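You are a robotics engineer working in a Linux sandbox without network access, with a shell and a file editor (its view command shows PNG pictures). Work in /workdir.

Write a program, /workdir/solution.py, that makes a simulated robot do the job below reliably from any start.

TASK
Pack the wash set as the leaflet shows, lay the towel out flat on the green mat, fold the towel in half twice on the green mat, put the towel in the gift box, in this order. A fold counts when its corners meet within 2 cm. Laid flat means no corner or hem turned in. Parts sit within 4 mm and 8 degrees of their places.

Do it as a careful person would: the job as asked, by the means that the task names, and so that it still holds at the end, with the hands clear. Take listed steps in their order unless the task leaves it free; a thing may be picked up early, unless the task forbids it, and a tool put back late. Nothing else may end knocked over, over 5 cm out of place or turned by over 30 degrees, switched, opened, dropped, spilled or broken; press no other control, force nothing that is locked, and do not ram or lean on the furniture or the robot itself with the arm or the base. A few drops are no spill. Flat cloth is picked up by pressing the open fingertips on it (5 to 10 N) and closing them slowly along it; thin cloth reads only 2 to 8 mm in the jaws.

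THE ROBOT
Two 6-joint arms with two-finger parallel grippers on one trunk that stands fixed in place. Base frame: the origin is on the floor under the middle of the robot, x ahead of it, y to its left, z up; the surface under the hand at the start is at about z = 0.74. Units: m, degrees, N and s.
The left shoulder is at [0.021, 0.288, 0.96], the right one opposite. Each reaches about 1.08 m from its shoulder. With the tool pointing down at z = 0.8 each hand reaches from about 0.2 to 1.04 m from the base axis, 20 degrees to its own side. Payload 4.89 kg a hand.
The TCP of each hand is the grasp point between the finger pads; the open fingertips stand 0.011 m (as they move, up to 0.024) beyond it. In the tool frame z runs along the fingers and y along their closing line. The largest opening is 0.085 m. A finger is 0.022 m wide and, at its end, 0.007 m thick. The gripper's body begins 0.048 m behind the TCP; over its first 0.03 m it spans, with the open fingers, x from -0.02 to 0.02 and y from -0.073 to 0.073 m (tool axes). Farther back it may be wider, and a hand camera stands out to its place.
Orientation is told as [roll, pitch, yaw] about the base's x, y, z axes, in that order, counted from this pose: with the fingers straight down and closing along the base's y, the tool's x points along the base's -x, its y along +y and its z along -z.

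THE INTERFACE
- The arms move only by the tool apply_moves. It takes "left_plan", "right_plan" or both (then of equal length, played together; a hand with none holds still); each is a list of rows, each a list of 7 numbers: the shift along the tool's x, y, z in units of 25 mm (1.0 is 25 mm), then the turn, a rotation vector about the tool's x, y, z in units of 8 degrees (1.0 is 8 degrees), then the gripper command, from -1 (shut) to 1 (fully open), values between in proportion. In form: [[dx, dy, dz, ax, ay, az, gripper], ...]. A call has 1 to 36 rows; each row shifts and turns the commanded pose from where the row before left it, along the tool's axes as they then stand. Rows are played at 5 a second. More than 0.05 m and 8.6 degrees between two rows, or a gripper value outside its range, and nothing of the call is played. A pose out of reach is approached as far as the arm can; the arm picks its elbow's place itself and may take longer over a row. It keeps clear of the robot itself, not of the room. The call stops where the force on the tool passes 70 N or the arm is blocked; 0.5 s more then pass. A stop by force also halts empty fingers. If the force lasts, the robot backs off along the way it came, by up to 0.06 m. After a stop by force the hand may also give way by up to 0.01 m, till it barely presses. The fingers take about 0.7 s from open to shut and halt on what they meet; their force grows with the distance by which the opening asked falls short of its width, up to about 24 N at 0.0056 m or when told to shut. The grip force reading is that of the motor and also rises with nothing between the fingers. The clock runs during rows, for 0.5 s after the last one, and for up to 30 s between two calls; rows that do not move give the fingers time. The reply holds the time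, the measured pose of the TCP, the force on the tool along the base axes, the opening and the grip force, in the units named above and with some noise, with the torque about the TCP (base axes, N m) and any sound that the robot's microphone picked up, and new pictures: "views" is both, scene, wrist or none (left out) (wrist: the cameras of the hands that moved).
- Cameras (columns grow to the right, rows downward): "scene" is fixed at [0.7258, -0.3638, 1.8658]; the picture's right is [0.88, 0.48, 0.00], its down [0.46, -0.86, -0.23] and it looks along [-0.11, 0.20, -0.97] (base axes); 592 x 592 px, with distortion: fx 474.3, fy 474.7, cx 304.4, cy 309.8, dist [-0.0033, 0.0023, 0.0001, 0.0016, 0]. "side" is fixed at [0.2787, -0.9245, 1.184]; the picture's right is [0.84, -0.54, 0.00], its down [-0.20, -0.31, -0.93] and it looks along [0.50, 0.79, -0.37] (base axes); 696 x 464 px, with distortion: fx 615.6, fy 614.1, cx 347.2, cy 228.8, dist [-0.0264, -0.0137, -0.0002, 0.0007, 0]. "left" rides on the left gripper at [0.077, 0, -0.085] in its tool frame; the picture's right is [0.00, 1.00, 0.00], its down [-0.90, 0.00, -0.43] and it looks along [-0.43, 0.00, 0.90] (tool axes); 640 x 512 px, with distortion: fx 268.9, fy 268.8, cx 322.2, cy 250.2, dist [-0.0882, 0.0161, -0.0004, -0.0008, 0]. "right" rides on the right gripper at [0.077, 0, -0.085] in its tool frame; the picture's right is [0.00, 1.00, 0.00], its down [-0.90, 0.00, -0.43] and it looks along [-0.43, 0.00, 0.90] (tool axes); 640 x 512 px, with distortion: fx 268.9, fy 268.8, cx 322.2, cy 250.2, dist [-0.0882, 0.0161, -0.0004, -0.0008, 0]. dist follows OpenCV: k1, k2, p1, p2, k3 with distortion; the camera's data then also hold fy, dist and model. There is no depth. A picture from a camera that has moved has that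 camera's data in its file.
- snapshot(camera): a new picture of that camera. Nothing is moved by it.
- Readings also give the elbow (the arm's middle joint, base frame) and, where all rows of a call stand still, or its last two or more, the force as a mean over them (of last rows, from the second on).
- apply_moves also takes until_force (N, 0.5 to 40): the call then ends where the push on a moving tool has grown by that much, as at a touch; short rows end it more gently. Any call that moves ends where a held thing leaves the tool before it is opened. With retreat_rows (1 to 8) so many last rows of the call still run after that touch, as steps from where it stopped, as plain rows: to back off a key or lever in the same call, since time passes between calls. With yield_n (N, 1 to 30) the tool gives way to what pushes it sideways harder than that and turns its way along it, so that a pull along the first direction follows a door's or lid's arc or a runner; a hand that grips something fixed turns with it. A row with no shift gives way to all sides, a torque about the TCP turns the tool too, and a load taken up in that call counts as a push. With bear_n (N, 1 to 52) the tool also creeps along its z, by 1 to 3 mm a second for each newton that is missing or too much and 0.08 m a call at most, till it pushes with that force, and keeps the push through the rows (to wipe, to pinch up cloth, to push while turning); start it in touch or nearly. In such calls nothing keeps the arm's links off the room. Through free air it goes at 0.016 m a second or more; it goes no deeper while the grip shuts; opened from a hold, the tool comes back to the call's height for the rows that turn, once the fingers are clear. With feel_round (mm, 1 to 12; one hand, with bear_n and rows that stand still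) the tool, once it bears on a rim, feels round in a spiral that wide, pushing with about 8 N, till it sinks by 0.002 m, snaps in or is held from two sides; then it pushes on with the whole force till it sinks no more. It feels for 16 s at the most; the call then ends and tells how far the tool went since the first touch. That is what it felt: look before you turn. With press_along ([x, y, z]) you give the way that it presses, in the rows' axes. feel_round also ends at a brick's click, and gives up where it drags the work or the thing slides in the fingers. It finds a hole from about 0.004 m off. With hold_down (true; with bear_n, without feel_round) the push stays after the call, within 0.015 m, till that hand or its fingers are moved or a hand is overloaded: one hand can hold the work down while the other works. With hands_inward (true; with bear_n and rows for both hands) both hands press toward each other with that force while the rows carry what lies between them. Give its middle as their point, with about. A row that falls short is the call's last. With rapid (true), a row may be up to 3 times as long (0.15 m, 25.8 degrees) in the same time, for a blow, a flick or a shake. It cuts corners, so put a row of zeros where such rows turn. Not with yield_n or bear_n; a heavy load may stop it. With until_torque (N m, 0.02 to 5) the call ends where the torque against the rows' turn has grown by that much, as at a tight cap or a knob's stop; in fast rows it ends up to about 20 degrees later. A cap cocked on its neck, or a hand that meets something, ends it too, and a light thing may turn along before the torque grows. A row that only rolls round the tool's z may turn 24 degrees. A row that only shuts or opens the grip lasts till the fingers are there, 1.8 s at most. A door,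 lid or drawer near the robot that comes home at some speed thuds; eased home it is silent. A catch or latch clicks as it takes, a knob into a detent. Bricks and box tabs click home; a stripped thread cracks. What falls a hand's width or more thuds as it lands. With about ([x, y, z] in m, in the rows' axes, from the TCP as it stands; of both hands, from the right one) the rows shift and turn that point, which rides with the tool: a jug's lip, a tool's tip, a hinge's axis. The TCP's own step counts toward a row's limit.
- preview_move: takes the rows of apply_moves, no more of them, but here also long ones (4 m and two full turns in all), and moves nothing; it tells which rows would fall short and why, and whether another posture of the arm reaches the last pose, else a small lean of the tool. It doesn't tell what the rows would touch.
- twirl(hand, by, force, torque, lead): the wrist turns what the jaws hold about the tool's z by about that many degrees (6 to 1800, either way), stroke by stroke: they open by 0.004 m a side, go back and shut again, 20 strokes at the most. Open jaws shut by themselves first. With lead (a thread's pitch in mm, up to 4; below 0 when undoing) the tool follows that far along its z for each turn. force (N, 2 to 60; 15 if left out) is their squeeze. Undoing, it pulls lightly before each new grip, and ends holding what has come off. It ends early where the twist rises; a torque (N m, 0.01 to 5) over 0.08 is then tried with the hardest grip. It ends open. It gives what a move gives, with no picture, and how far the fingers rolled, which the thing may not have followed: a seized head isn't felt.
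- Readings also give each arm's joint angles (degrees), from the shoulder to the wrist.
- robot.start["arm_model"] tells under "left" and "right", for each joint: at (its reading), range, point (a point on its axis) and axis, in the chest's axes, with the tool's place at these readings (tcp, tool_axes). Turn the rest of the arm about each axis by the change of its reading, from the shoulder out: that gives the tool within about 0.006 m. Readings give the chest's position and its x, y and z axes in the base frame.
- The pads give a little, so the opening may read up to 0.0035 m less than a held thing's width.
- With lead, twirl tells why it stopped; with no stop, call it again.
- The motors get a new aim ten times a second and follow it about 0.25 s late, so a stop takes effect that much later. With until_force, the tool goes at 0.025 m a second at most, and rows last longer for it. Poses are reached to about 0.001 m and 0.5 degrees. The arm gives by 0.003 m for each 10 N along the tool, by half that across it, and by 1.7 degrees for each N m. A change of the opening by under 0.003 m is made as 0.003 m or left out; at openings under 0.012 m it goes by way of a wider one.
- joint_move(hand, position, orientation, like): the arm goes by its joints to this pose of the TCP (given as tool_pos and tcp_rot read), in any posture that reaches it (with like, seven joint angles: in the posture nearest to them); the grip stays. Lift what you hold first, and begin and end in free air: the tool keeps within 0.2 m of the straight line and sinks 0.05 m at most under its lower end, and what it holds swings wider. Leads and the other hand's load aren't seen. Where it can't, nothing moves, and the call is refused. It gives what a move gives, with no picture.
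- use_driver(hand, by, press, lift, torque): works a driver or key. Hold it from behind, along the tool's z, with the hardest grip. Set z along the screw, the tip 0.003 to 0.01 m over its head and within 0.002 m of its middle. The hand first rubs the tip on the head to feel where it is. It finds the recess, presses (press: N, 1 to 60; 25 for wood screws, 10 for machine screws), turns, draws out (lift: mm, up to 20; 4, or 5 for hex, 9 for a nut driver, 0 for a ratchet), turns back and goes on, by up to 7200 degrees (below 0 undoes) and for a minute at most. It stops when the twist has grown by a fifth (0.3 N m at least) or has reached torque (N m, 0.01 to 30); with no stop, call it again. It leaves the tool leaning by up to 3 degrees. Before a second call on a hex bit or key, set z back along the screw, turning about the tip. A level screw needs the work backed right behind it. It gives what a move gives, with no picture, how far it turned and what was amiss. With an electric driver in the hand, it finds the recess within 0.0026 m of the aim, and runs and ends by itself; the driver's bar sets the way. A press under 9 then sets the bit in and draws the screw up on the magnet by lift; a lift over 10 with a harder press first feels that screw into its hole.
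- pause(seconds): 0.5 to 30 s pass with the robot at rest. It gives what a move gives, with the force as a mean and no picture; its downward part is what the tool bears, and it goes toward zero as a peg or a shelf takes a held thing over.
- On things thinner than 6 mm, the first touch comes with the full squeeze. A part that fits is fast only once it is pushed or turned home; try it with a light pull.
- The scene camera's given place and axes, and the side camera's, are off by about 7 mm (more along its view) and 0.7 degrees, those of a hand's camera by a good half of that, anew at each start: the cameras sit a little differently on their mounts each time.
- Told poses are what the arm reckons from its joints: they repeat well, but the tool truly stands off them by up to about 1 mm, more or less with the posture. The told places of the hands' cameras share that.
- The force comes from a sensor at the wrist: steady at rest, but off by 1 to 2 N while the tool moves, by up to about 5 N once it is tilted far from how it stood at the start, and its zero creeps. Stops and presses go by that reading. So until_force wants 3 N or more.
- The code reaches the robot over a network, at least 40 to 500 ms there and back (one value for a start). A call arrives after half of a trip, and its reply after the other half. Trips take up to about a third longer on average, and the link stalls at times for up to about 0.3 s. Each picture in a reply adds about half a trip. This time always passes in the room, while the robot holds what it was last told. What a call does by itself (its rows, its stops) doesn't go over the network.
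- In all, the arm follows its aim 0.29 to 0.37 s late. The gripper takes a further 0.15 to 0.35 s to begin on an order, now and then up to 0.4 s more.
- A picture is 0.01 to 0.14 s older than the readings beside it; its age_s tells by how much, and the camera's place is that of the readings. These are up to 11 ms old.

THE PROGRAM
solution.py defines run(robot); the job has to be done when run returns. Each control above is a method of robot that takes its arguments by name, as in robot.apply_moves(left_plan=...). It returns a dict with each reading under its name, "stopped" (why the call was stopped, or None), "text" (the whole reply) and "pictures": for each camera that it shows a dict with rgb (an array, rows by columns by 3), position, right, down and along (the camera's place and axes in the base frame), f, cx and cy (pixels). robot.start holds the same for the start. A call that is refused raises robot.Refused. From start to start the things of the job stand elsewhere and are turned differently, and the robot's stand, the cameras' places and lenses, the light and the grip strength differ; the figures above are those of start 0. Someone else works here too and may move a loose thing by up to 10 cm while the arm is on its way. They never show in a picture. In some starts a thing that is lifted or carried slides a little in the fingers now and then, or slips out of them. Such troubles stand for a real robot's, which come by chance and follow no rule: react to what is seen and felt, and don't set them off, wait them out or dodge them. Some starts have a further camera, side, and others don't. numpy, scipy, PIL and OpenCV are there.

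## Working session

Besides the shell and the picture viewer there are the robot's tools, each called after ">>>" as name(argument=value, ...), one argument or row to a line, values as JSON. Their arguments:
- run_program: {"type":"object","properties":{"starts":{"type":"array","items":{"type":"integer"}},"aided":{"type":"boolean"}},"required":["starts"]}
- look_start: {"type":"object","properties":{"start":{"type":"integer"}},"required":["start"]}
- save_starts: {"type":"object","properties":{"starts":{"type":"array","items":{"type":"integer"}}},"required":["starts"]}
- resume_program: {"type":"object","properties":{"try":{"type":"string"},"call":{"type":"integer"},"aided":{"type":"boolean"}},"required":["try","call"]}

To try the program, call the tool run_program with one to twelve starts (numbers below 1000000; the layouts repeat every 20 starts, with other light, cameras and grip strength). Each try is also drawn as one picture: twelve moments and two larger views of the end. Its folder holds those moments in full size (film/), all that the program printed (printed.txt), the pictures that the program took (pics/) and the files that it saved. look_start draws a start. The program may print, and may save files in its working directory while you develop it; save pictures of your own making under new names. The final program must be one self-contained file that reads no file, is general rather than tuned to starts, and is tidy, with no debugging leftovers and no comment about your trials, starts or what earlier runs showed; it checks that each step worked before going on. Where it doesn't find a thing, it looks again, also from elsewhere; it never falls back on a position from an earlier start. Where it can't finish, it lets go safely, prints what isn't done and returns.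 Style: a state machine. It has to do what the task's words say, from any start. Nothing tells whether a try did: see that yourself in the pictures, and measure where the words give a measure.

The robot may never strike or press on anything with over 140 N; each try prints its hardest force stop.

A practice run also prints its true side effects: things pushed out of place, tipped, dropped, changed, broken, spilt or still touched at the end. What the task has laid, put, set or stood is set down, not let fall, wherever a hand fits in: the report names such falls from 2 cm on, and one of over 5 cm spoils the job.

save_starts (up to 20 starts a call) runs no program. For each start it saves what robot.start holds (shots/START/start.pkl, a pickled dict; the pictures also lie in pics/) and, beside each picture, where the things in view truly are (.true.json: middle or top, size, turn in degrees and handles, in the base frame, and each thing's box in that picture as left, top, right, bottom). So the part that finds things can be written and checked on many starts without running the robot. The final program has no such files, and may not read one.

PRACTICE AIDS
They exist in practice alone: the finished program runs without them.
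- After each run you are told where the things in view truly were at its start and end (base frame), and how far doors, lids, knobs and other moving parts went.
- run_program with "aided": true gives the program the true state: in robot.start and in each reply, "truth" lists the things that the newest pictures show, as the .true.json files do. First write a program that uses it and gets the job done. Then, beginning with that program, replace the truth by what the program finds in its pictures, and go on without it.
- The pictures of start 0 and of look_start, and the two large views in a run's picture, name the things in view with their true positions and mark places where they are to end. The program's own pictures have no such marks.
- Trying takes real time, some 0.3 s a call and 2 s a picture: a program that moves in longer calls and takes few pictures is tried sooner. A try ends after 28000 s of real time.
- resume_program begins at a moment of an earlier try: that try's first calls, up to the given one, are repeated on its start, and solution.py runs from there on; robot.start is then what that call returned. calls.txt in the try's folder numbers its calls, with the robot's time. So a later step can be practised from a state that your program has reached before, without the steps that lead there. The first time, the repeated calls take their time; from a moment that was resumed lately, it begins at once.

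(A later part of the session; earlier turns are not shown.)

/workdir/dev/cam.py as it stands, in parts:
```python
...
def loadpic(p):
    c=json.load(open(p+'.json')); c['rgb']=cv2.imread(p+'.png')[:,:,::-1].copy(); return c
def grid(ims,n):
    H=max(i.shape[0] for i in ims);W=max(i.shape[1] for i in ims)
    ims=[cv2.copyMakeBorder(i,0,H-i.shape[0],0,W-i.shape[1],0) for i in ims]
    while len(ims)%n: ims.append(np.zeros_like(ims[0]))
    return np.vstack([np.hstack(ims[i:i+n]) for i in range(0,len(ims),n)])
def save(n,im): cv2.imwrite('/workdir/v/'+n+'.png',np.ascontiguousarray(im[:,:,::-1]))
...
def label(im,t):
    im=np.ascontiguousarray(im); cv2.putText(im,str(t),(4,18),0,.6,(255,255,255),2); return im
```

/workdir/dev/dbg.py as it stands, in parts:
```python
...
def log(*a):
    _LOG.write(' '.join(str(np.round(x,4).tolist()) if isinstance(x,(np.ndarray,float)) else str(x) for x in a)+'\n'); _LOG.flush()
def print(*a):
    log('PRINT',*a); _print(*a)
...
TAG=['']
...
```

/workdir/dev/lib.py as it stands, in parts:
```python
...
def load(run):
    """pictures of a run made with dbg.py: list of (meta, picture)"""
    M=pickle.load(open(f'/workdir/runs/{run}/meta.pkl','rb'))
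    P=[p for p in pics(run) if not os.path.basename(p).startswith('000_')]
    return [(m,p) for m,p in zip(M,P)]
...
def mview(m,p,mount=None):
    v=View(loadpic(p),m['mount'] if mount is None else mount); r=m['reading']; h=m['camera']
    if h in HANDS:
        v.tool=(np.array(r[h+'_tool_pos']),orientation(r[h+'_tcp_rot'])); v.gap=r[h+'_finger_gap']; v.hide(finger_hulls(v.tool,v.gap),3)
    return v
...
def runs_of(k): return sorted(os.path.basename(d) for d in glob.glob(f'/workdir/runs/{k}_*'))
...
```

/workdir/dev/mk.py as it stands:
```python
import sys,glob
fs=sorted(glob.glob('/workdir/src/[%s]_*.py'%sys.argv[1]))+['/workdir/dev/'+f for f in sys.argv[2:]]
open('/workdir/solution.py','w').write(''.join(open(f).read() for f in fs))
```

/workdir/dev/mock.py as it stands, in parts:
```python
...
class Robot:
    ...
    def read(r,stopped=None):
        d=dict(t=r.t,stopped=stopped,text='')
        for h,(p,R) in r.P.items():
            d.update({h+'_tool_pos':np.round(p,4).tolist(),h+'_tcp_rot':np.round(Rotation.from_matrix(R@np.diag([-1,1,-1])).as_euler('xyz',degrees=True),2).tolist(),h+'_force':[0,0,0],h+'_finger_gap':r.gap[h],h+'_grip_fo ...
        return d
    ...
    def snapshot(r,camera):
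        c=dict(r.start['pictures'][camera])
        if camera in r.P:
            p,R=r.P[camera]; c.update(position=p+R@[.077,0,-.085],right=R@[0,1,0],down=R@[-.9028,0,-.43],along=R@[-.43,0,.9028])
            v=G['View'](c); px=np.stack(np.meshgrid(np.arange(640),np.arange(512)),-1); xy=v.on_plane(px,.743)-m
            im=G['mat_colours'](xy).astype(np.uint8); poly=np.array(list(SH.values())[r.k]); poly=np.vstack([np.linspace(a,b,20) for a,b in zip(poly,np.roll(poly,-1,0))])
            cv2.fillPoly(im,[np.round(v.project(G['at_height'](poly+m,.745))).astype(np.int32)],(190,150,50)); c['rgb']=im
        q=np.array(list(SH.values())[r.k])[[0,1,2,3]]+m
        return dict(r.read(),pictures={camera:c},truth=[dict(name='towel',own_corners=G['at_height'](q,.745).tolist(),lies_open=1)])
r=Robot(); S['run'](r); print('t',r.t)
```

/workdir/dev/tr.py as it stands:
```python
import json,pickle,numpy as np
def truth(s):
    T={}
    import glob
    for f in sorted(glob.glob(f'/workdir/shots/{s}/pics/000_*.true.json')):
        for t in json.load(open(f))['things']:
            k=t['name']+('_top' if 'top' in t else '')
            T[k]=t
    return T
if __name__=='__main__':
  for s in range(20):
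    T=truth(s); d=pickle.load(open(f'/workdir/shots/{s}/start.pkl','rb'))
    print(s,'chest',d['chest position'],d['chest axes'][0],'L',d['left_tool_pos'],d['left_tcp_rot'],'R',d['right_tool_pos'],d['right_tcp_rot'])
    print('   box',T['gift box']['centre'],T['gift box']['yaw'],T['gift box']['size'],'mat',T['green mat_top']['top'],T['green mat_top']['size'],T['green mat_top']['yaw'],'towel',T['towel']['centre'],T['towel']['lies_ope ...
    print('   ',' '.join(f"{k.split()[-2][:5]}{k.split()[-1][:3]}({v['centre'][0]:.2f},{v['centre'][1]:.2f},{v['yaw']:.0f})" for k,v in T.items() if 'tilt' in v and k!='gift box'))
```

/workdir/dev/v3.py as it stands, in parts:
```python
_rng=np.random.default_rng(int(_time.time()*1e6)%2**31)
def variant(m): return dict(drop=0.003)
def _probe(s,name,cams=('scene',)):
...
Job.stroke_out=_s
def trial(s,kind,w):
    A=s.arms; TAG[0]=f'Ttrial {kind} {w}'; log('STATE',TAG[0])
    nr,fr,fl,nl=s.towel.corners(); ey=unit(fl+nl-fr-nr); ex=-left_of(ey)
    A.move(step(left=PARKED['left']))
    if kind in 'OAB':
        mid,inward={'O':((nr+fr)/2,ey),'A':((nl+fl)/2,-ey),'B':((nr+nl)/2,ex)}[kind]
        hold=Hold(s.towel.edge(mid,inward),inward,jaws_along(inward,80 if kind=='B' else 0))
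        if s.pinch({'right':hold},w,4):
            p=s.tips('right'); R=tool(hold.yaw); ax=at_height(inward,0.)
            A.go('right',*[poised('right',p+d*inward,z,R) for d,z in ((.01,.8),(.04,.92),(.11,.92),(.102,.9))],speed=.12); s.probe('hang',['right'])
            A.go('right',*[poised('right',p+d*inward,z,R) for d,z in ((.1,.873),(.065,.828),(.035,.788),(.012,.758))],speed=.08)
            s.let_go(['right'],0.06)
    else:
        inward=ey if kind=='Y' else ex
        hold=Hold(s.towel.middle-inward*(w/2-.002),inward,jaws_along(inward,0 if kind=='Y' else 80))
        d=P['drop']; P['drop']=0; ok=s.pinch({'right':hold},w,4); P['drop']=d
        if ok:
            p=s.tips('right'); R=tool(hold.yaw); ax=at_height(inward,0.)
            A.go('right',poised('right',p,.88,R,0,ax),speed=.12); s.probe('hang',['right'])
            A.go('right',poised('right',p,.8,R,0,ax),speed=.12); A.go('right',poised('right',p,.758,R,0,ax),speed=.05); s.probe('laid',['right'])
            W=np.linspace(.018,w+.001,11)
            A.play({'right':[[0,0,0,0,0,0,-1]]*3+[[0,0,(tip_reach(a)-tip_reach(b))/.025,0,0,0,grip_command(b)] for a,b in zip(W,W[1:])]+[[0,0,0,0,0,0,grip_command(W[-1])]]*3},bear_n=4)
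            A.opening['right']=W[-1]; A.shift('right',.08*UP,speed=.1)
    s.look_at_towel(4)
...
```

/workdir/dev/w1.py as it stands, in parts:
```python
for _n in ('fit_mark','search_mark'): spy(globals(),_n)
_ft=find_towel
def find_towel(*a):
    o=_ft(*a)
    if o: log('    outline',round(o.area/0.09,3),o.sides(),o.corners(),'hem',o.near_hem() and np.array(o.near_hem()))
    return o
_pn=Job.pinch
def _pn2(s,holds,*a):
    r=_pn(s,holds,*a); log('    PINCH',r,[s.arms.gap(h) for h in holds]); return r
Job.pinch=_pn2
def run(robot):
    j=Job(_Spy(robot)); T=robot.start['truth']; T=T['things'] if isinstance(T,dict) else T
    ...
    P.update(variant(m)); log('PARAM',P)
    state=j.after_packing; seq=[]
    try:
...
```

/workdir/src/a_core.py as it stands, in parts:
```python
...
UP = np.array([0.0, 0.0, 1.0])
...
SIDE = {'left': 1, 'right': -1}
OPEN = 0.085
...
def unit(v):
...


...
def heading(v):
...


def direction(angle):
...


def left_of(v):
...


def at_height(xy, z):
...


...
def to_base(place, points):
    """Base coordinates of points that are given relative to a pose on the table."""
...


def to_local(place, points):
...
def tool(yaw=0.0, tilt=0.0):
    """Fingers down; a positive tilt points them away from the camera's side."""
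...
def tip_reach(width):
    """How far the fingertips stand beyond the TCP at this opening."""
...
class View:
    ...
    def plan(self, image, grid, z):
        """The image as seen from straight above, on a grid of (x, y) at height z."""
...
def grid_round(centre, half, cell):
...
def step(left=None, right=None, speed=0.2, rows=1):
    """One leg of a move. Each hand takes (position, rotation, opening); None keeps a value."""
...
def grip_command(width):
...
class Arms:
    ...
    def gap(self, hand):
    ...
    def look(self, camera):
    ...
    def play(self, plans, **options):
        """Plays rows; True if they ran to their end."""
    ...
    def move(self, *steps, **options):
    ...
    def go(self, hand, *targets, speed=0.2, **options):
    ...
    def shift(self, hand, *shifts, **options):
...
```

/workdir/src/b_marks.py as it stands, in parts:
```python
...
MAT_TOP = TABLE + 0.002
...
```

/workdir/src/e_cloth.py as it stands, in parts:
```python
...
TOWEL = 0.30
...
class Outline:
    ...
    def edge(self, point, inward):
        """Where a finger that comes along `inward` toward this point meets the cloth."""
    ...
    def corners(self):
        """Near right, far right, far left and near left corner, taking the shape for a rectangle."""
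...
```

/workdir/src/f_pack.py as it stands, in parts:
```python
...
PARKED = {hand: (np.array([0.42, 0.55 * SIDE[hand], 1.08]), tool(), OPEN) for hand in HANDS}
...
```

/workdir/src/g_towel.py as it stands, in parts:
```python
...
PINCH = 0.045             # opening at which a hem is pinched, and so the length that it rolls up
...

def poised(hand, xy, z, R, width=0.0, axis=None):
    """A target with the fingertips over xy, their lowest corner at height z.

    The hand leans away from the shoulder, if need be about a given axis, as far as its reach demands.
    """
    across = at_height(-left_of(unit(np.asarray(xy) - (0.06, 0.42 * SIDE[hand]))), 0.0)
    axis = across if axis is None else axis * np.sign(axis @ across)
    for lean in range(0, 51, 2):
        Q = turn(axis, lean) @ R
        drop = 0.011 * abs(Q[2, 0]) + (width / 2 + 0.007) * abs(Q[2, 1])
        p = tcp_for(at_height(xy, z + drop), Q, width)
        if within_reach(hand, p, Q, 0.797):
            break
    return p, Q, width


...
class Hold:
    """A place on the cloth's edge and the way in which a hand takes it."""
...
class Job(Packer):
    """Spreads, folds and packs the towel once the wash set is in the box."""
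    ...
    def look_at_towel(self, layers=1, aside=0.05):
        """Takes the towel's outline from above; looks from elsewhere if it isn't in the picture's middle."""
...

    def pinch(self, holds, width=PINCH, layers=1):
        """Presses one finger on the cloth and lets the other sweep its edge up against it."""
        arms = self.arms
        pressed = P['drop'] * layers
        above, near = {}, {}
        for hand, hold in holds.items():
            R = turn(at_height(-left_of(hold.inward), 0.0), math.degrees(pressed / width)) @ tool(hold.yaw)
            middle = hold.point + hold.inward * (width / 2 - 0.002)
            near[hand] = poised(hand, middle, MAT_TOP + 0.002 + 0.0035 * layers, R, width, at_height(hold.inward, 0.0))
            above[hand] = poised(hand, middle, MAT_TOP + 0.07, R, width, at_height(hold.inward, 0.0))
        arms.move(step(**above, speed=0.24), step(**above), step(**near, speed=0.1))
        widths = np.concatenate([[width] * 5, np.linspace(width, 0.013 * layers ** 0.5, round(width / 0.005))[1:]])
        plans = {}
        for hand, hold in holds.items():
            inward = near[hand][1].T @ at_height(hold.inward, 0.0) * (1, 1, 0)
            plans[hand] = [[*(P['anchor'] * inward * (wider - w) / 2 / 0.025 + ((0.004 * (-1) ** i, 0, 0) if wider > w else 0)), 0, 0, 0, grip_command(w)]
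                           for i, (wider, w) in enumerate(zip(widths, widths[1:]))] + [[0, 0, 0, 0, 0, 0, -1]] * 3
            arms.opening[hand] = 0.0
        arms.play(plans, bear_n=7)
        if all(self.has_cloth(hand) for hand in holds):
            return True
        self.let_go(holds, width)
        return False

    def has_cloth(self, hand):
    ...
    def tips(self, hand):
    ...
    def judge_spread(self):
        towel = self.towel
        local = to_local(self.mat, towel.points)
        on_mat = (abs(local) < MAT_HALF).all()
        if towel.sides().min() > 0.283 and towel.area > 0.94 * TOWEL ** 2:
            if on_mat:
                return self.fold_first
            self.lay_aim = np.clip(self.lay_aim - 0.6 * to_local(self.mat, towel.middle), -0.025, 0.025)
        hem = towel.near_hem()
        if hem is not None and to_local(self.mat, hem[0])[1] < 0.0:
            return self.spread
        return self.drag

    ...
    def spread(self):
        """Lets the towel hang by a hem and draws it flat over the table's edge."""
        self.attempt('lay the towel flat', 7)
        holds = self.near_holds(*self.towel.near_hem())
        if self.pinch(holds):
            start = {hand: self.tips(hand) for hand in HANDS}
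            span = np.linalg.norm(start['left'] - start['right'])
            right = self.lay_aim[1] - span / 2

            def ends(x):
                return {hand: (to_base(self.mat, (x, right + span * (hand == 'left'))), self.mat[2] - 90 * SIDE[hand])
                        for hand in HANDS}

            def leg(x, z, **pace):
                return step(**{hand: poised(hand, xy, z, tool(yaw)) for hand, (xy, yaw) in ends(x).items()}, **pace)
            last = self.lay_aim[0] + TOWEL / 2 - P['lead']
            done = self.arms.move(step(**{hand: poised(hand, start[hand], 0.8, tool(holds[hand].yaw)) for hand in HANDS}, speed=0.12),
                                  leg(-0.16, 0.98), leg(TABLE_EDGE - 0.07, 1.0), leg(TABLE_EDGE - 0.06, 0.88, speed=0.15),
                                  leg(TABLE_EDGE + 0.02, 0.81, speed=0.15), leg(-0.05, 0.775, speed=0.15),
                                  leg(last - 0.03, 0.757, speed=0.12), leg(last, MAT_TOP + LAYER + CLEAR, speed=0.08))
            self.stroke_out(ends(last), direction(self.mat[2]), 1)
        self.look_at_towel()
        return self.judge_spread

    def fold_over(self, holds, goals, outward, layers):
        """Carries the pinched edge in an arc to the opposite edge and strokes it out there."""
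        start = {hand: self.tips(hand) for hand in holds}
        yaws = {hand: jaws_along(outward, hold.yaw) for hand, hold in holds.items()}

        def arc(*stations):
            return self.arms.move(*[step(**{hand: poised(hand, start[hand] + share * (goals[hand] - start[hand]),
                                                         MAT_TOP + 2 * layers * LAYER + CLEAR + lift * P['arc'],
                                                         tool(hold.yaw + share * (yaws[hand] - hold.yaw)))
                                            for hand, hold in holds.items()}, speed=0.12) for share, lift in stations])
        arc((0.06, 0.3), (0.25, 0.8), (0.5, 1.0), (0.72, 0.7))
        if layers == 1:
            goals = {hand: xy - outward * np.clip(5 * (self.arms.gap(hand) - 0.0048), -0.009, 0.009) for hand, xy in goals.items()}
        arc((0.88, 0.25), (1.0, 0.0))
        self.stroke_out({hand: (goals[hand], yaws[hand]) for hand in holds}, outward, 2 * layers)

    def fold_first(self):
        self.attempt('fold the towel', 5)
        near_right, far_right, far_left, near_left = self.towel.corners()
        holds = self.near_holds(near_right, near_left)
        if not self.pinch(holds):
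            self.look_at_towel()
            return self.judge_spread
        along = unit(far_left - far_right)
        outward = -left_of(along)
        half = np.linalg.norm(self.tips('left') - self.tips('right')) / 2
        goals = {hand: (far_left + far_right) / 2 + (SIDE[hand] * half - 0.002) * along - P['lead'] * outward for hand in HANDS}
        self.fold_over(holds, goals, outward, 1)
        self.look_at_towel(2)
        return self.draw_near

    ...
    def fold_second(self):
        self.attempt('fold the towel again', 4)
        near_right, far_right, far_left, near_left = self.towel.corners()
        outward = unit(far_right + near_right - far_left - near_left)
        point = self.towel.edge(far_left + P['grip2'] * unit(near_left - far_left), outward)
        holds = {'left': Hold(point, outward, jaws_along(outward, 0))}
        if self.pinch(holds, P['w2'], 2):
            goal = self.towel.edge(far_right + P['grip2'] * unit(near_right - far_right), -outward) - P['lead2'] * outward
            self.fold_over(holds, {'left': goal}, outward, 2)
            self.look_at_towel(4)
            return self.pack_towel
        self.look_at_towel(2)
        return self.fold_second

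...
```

```bash
cd /workdir; cat > dev/t20.py <<'E'
from lib import *
rows=[]
for r in sorted(runs_of(sys.argv[1]),key=lambda r:int(r.split('start')[1])):
    L=load(r); H=[(m,p) for m,p in L if m['tag']=='Tfold_second:held']; A=[(m,p) for m,p in L if m['tag']=='Tfold_second']
    if not H: continue
    m,p=H[-1]; rows.append(label(cv2.resize(loadpic(p)['rgb'][40:400,140:540],(300,270),interpolation=cv2.INTER_AREA),r[9:]+' held'))
    m,p=A[-1]; v=mview(m,p); C=np.array(m['truth']['towel']['own_corners']); c=C.mean(0)[:2]+(-.07,.07)
    g=grid_round(c,(.095,.095),.0007)[::-1,::-1]; im=v.plan(v.rgb,g,.755).astype(float); im=np.clip((im-im[135,135]*.45)*230/(im[135,135].max()*.6),0,255).astype(np.uint8)
    for q in C: cv2.circle(im,tuple(int(round(x)) for x in ((c+.095-q[:2])/.0007)[::-1]),2,(255,0,0))
    rows.append(im)
save('a',grid(rows,6))
E
python3 dev/t20.py 013; for r in runs/013_*; do grep -A3 "STATE Tspread" $r/log.txt | grep "\[pinch\]" | sed -n 2p | python3 -c "
import sys,re,numpy as np
P=[eval(x) for x in re.findall(r'p=(\[[^]]*\])',sys.stdin.read())]; print(round(np.linalg.norm(np.subtract(*P)),3),end=' ')"; done
```

```text
0.263 0.204 0.205 0.205 0.216 0.209 0.262 0.258 0.208 0.202 
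```

View /workdir/v/a.png

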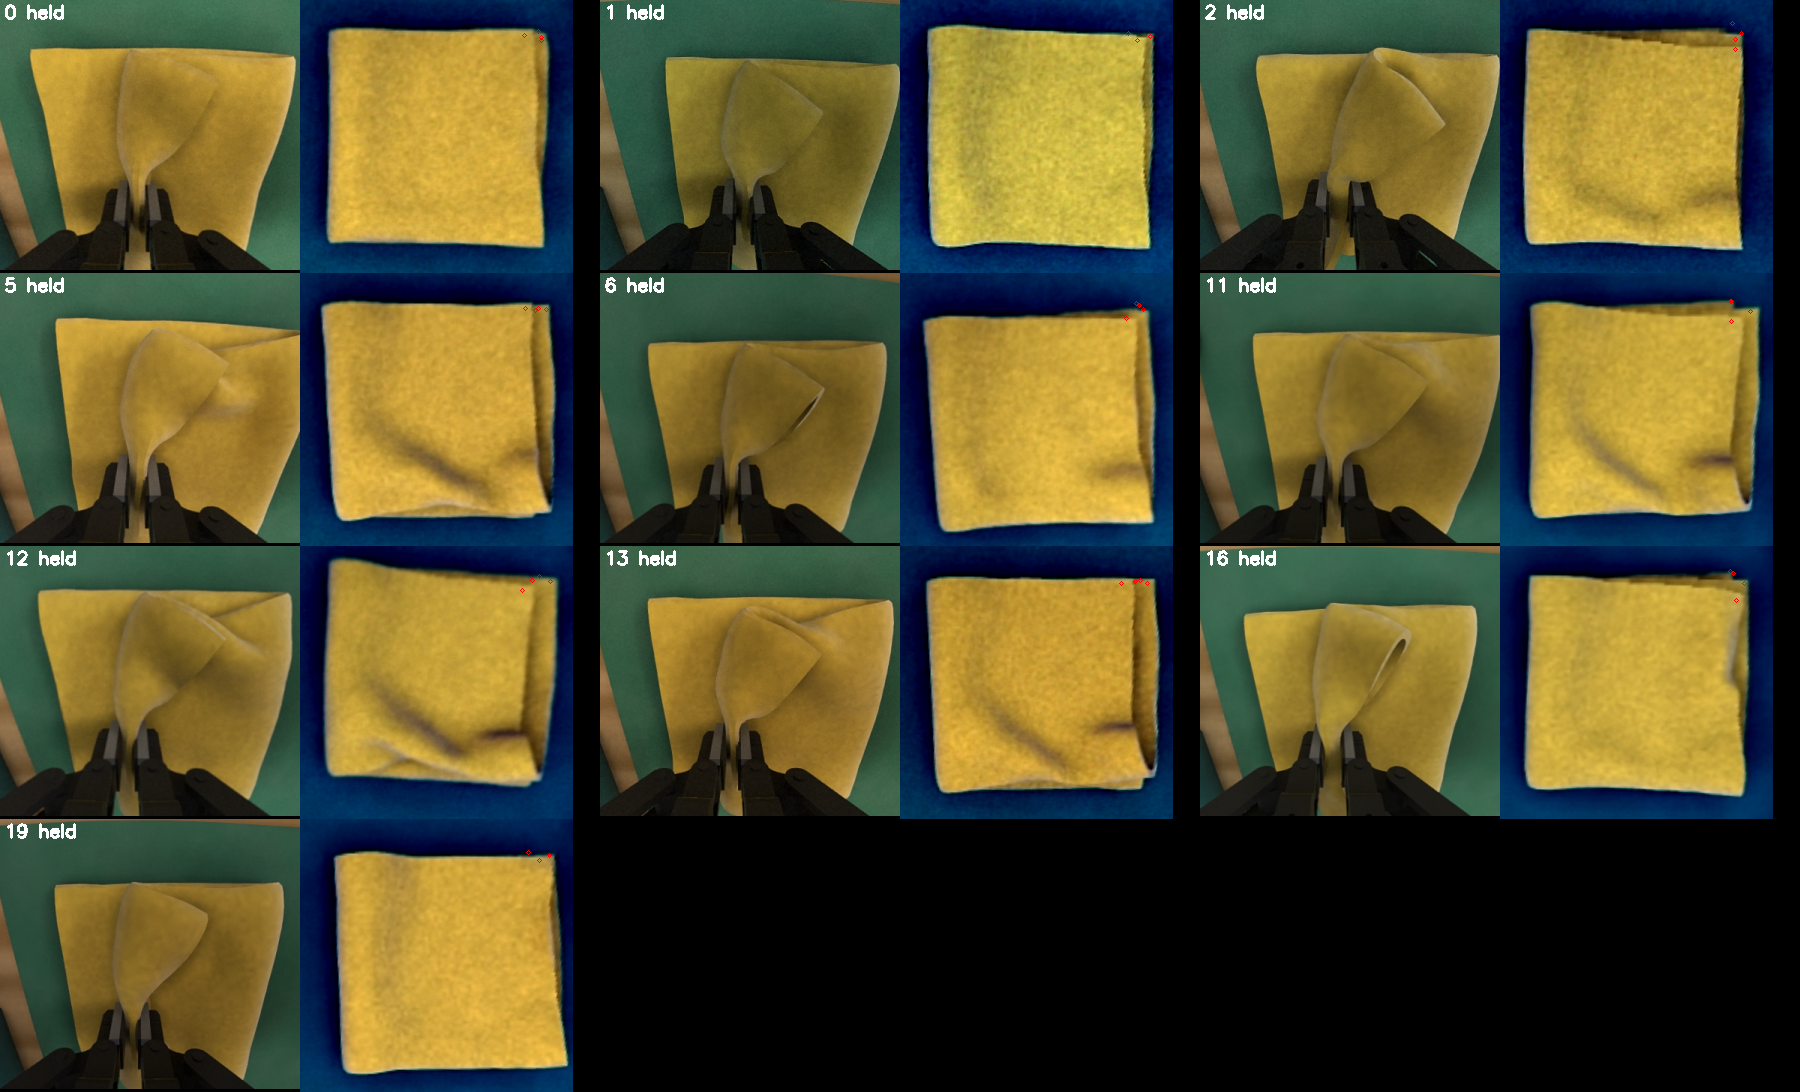

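```bash
cd /workdir; for s in 12 13; do grep -B4 -A9 "STATE Tspread" runs/013_start$s/log.txt | grep -E "towel \[|pinch|\[spread|hem" | sed -E 's/F=\[[^]]*\]//g; s/gf=[0-9.]*//g; s/outline.*hem/hem/' | cut -c1-190; done
```

```text
   towel [[0.782, 0.248, 0.748], [0.738, 0.144, 0.745], [0.614, -0.098, 0.745], [0.567, 0.15, 0.745]] 0.67
    hem [[0.617, -0.1015], [0.5252, 0.116]]
  [pinch] t=45.0/92 l p=[0.548, 0.1081, 0.7712] r=[4.1, -0.1, -66.8]  gap=0.0451  r p=[0.6219, -0.0831, 0.7716] r=[-3.7, 0.0, 112.7]  gap=0.0448  
  [pinch] t=56.9/134 r p=[0.6237, -0.0828, 0.7696] r=[-4.1, -0.2, 112.7]  gap=0.008  l p=[0.5495, 0.1085, 0.7692] r=[4.2, -0.2, -66.7]  gap=0.0067  
  [spread] t=64.9/167 l p=[0.7647, 0.1533, 0.7725] r=[-0.2, 0.1, -90.1]  gap=0.0045  r p=[0.765, -0.0514, 0.7711] r=[0.5, 0.0, 90.1]  gap=0.0072  
   towel [[0.512, 0.239, 0.745], [0.505, -0.055, 0.752], [0.798, -0.066, 0.746], [0.806, 0.224, 0.755]] 1.0
    hem [[0.5064, -0.059], [0.5132, 0.2373]]
   towel [[0.86, 0.31, 0.748], [0.827, 0.194, 0.745], [0.719, -0.052, 0.745], [0.633, 0.204, 0.745]] 0.69
    hem [[0.7199, -0.0541], [0.6074, 0.1656]]
  [pinch] t=38.3/70 l p=[0.6296, 0.1601, 0.7709] r=[3.7, 0.2, -63.2]  gap=0.0452  r p=[0.7245, -0.0344, 0.7713] r=[-3.7, 0.0, 117.1]  gap=0.0448  
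  [pinch] t=48.6/106 r p=[0.7261, -0.0342, 0.7683] r=[-4.0, 0.2, 117.2]  gap=0.0072  l p=[0.6307, 0.1598, 0.77] r=[4.2, -0.1, -63.1]  gap=0.0065  
  [spread] t=56.4/139 l p=[0.8654, 0.2103, 0.7717] r=[-0.8, 0.0, -89.8]  gap=0.0044  r p=[0.8642, -0.0074, 0.7714] r=[-1.6, -0.9, 90.0]  gap=0.0047  
   towel [[0.611, 0.278, 0.745], [0.616, -0.015, 0.751], [0.906, -0.019, 0.752], [0.908, 0.27, 0.753]] 1.0
    hem [[0.6161, -0.0176], [0.6132, 0.2769]]
```

```bash
cd /workdir; python3 - <<'E'
p='/workdir/src/g_towel.py'; s=open(p).read()
s=s.replace("right = self.lay_aim[1] - span / 2","right = self.lay_aim[1] - TOWEL / 2 + 0.017")
s=s.replace("- 0.6 * to_local(self.mat, towel.middle), -0.025, 0.025)","- 0.3 * to_local(self.mat, towel.middle), -0.02, 0.02)")
old=s[s.index("        widths = np.concatenate([[width] * 5"):s.index("        if all(self.has_cloth(hand) for hand in holds):")]
s=s.replace(old,'''        for _ in range(4):
            count = round(max(arms.gap(hand) for hand in holds) / 0.005) + 1
            plans = {}
            for hand in holds:
                widths = np.linspace(arms.gap(hand), min(arms.gap(hand), 0.013 * layers ** 0.5), count)
                plans[hand] = ([[0, 0, 0, 0, 0, 0, grip_command(widths[0])]] * 4
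                               + [[0.004 * (-1) ** i, 0, 0, 0, 0, 0, grip_command(w)] for i, w in enumerate(widths[1:])]
                               + [[0, 0, 0, 0, 0, 0, -1]] * 3)
                arms.opening[hand] = 0.0
            if arms.play(plans, bear_n=7):
                break
''')
s=s.replace("def pinch(self, holds, width=PINCH, layers=1):","def pinch(self, holds, width=PINCH, layers=1, level=False):").replace("pressed = P['drop'] * layers","pressed = 0 if level else P['drop'] * layers")
s=s.replace("+ lift * P['arc'],","+ lift,")
s=s.replace("arc((0.06, 0.3), (0.25, 0.8), (0.5, 1.0), (0.72, 0.7))","path = ARCS[P['arc%d' % layers]]\n        arc(*path[:4])").replace("arc((0.88, 0.25), (1.0, 0.0))","arc(*path[4:])")
s=s.replace("\n\ndef poised","ARCS = dict(old=((0.06, 0.024), (0.25, 0.064), (0.5, 0.08), (0.72, 0.056), (0.88, 0.02), (1.0, 0.0)),\n            round=((0.05, 0.03), (0.25, 0.075), (0.53, 0.09), (0.76, 0.075), (0.92, 0.04), (1.0, 0.0)),\n            high=((0.03, 0.035), (0.22, 0.085), (0.53, 0.105), (0.78, 0.085), (0.94, 0.045), (1.0, 0.0)))\n\n\ndef poised",1)
s=s.replace("+ (SIDE[hand] * half - 0.002) * along - P['lead'] * outward","+ (SIDE[hand] * half - 0.004) * along - (P['lead'] + 0.005 * (hand == 'left')) * outward")
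s=s.replace("goal = self.towel.edge(far_right + P['grip2'] * unit(near_right - far_right), -outward) - P['lead2'] * outward","goal = self.towel.edge(far_right + (P['grip2'] - 0.003) * unit(near_right - far_right), -outward) - (0.021 + 0.8 * P['w2']) * outward")
open(p,'w').write(s)
p='/workdir/dev/v3.py'; s=open(p).read()
s=s[:s.index('def trial')].replace("return dict(drop=0.003)","return dict(drop=0.003,arc1=c('old','round','high'),arc2=c('round','high'),w2=c(.045,.055))").replace("def variant","c=lambda *a:a[_rng.integers(len(a))]\ndef variant")
s+='''
def smooth(s):
    A=s.arms; TAG[0]='Ttrial smooth'; log('STATE',TAG[0]); m=s.towel.middle; R=tool(-90); z=MAT_TOP+.021
    A.move(step(left=poised('left',m+(0,.06),.8,R,.05)),step(left=poised('left',m+(0,.05),z,R,.05),speed=.08),step(left=poised('left',m+(0,-.075),z-.002,R,.05),speed=.05),step(left=poised('left',m+(0,-.075),.82,R,.05)))
    s.look_at_towel(4)
def trial(s,mid,yaw,w,dx,rel):
    A=s.arms; TAG[0]=f'Ttrial w{w} dx{dx} rel{rel}'; log('STATE',TAG[0]); inward=left_of(direction(yaw)); ax=at_height(inward,0.)
    hold=Hold(mid+dx*direction(yaw)-inward*(w/2-.002),inward,yaw)
    if s.pinch({'right':hold},w,4,True):
        p=s.tips('right'); R=tool(s.box[2]); q=to_base(s.box,(dx,.062))
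        A.go('right',poised('right',p,.88,tool(yaw),0,ax),poised('right',q,.88,R,0,ax),poised('right',q,.81,R,0,ax),speed=.12)
        A.go('right',poised('right',q,.761,R,0,ax),speed=.05)
        W=np.linspace(.018,w+.001,11)
        A.play({'right':[[0,0,0,0,0,0,-1]]*3+[[0,0,(tip_reach(a)-tip_reach(b))/.025,0,0,0,grip_command(b)] for a,b in zip(W,W[1:])]+[[0,0,0,0,0,0,grip_command(W[-1])]]*3},**(dict(bear_n=rel) if rel else {}))
        A.opening['right']=W[-1]; A.shift('right',.08*UP,speed=.1)
    A.go('right',poised('right',to_base(s.box,(-.02,.06)),.95,tool(),OPEN)); A.look('right')
def _trials(s):
    if c(0,1): smooth(s)
    nr,fr,fl,nl=s.towel.corners(); yaw=heading(fl+nl-fr-nr)-90; mid=s.towel.middle
    s.arms.move(step(left=PARKED['left']))
    for i in range(4):
        trial(s,mid,yaw,c(.065,.084),c(0,.02),c(0,3,7)); mid=np.array(TRUTH['towel']['centre'][:2]); yaw=0
Job.pack_towel=_trials
'''
open('/workdir/dev/v4.py','w').write(s)
E
sed -i "s/truth=\[dict(name='towel',/truth=[dict(name='towel',centre=[*q.mean(0),.75],/" dev/mock.py
python3 dev/mk.py a-g dbg.py w1.py v4.py; python3 dev/mock.py 1 2>&1 | tail -3; python3 -c "
import pickle; print(pickle.load(open('runs/013_start1/meta.pkl','rb'))[-1]['truth']['towel'].keys())"
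```

```text
drag spread fold_first draw_near fold_second _trials
t 163.2
dict_keys(['name', 'centre', 'corners', 'top_z', 'own_corners', 'lies_open'])
```

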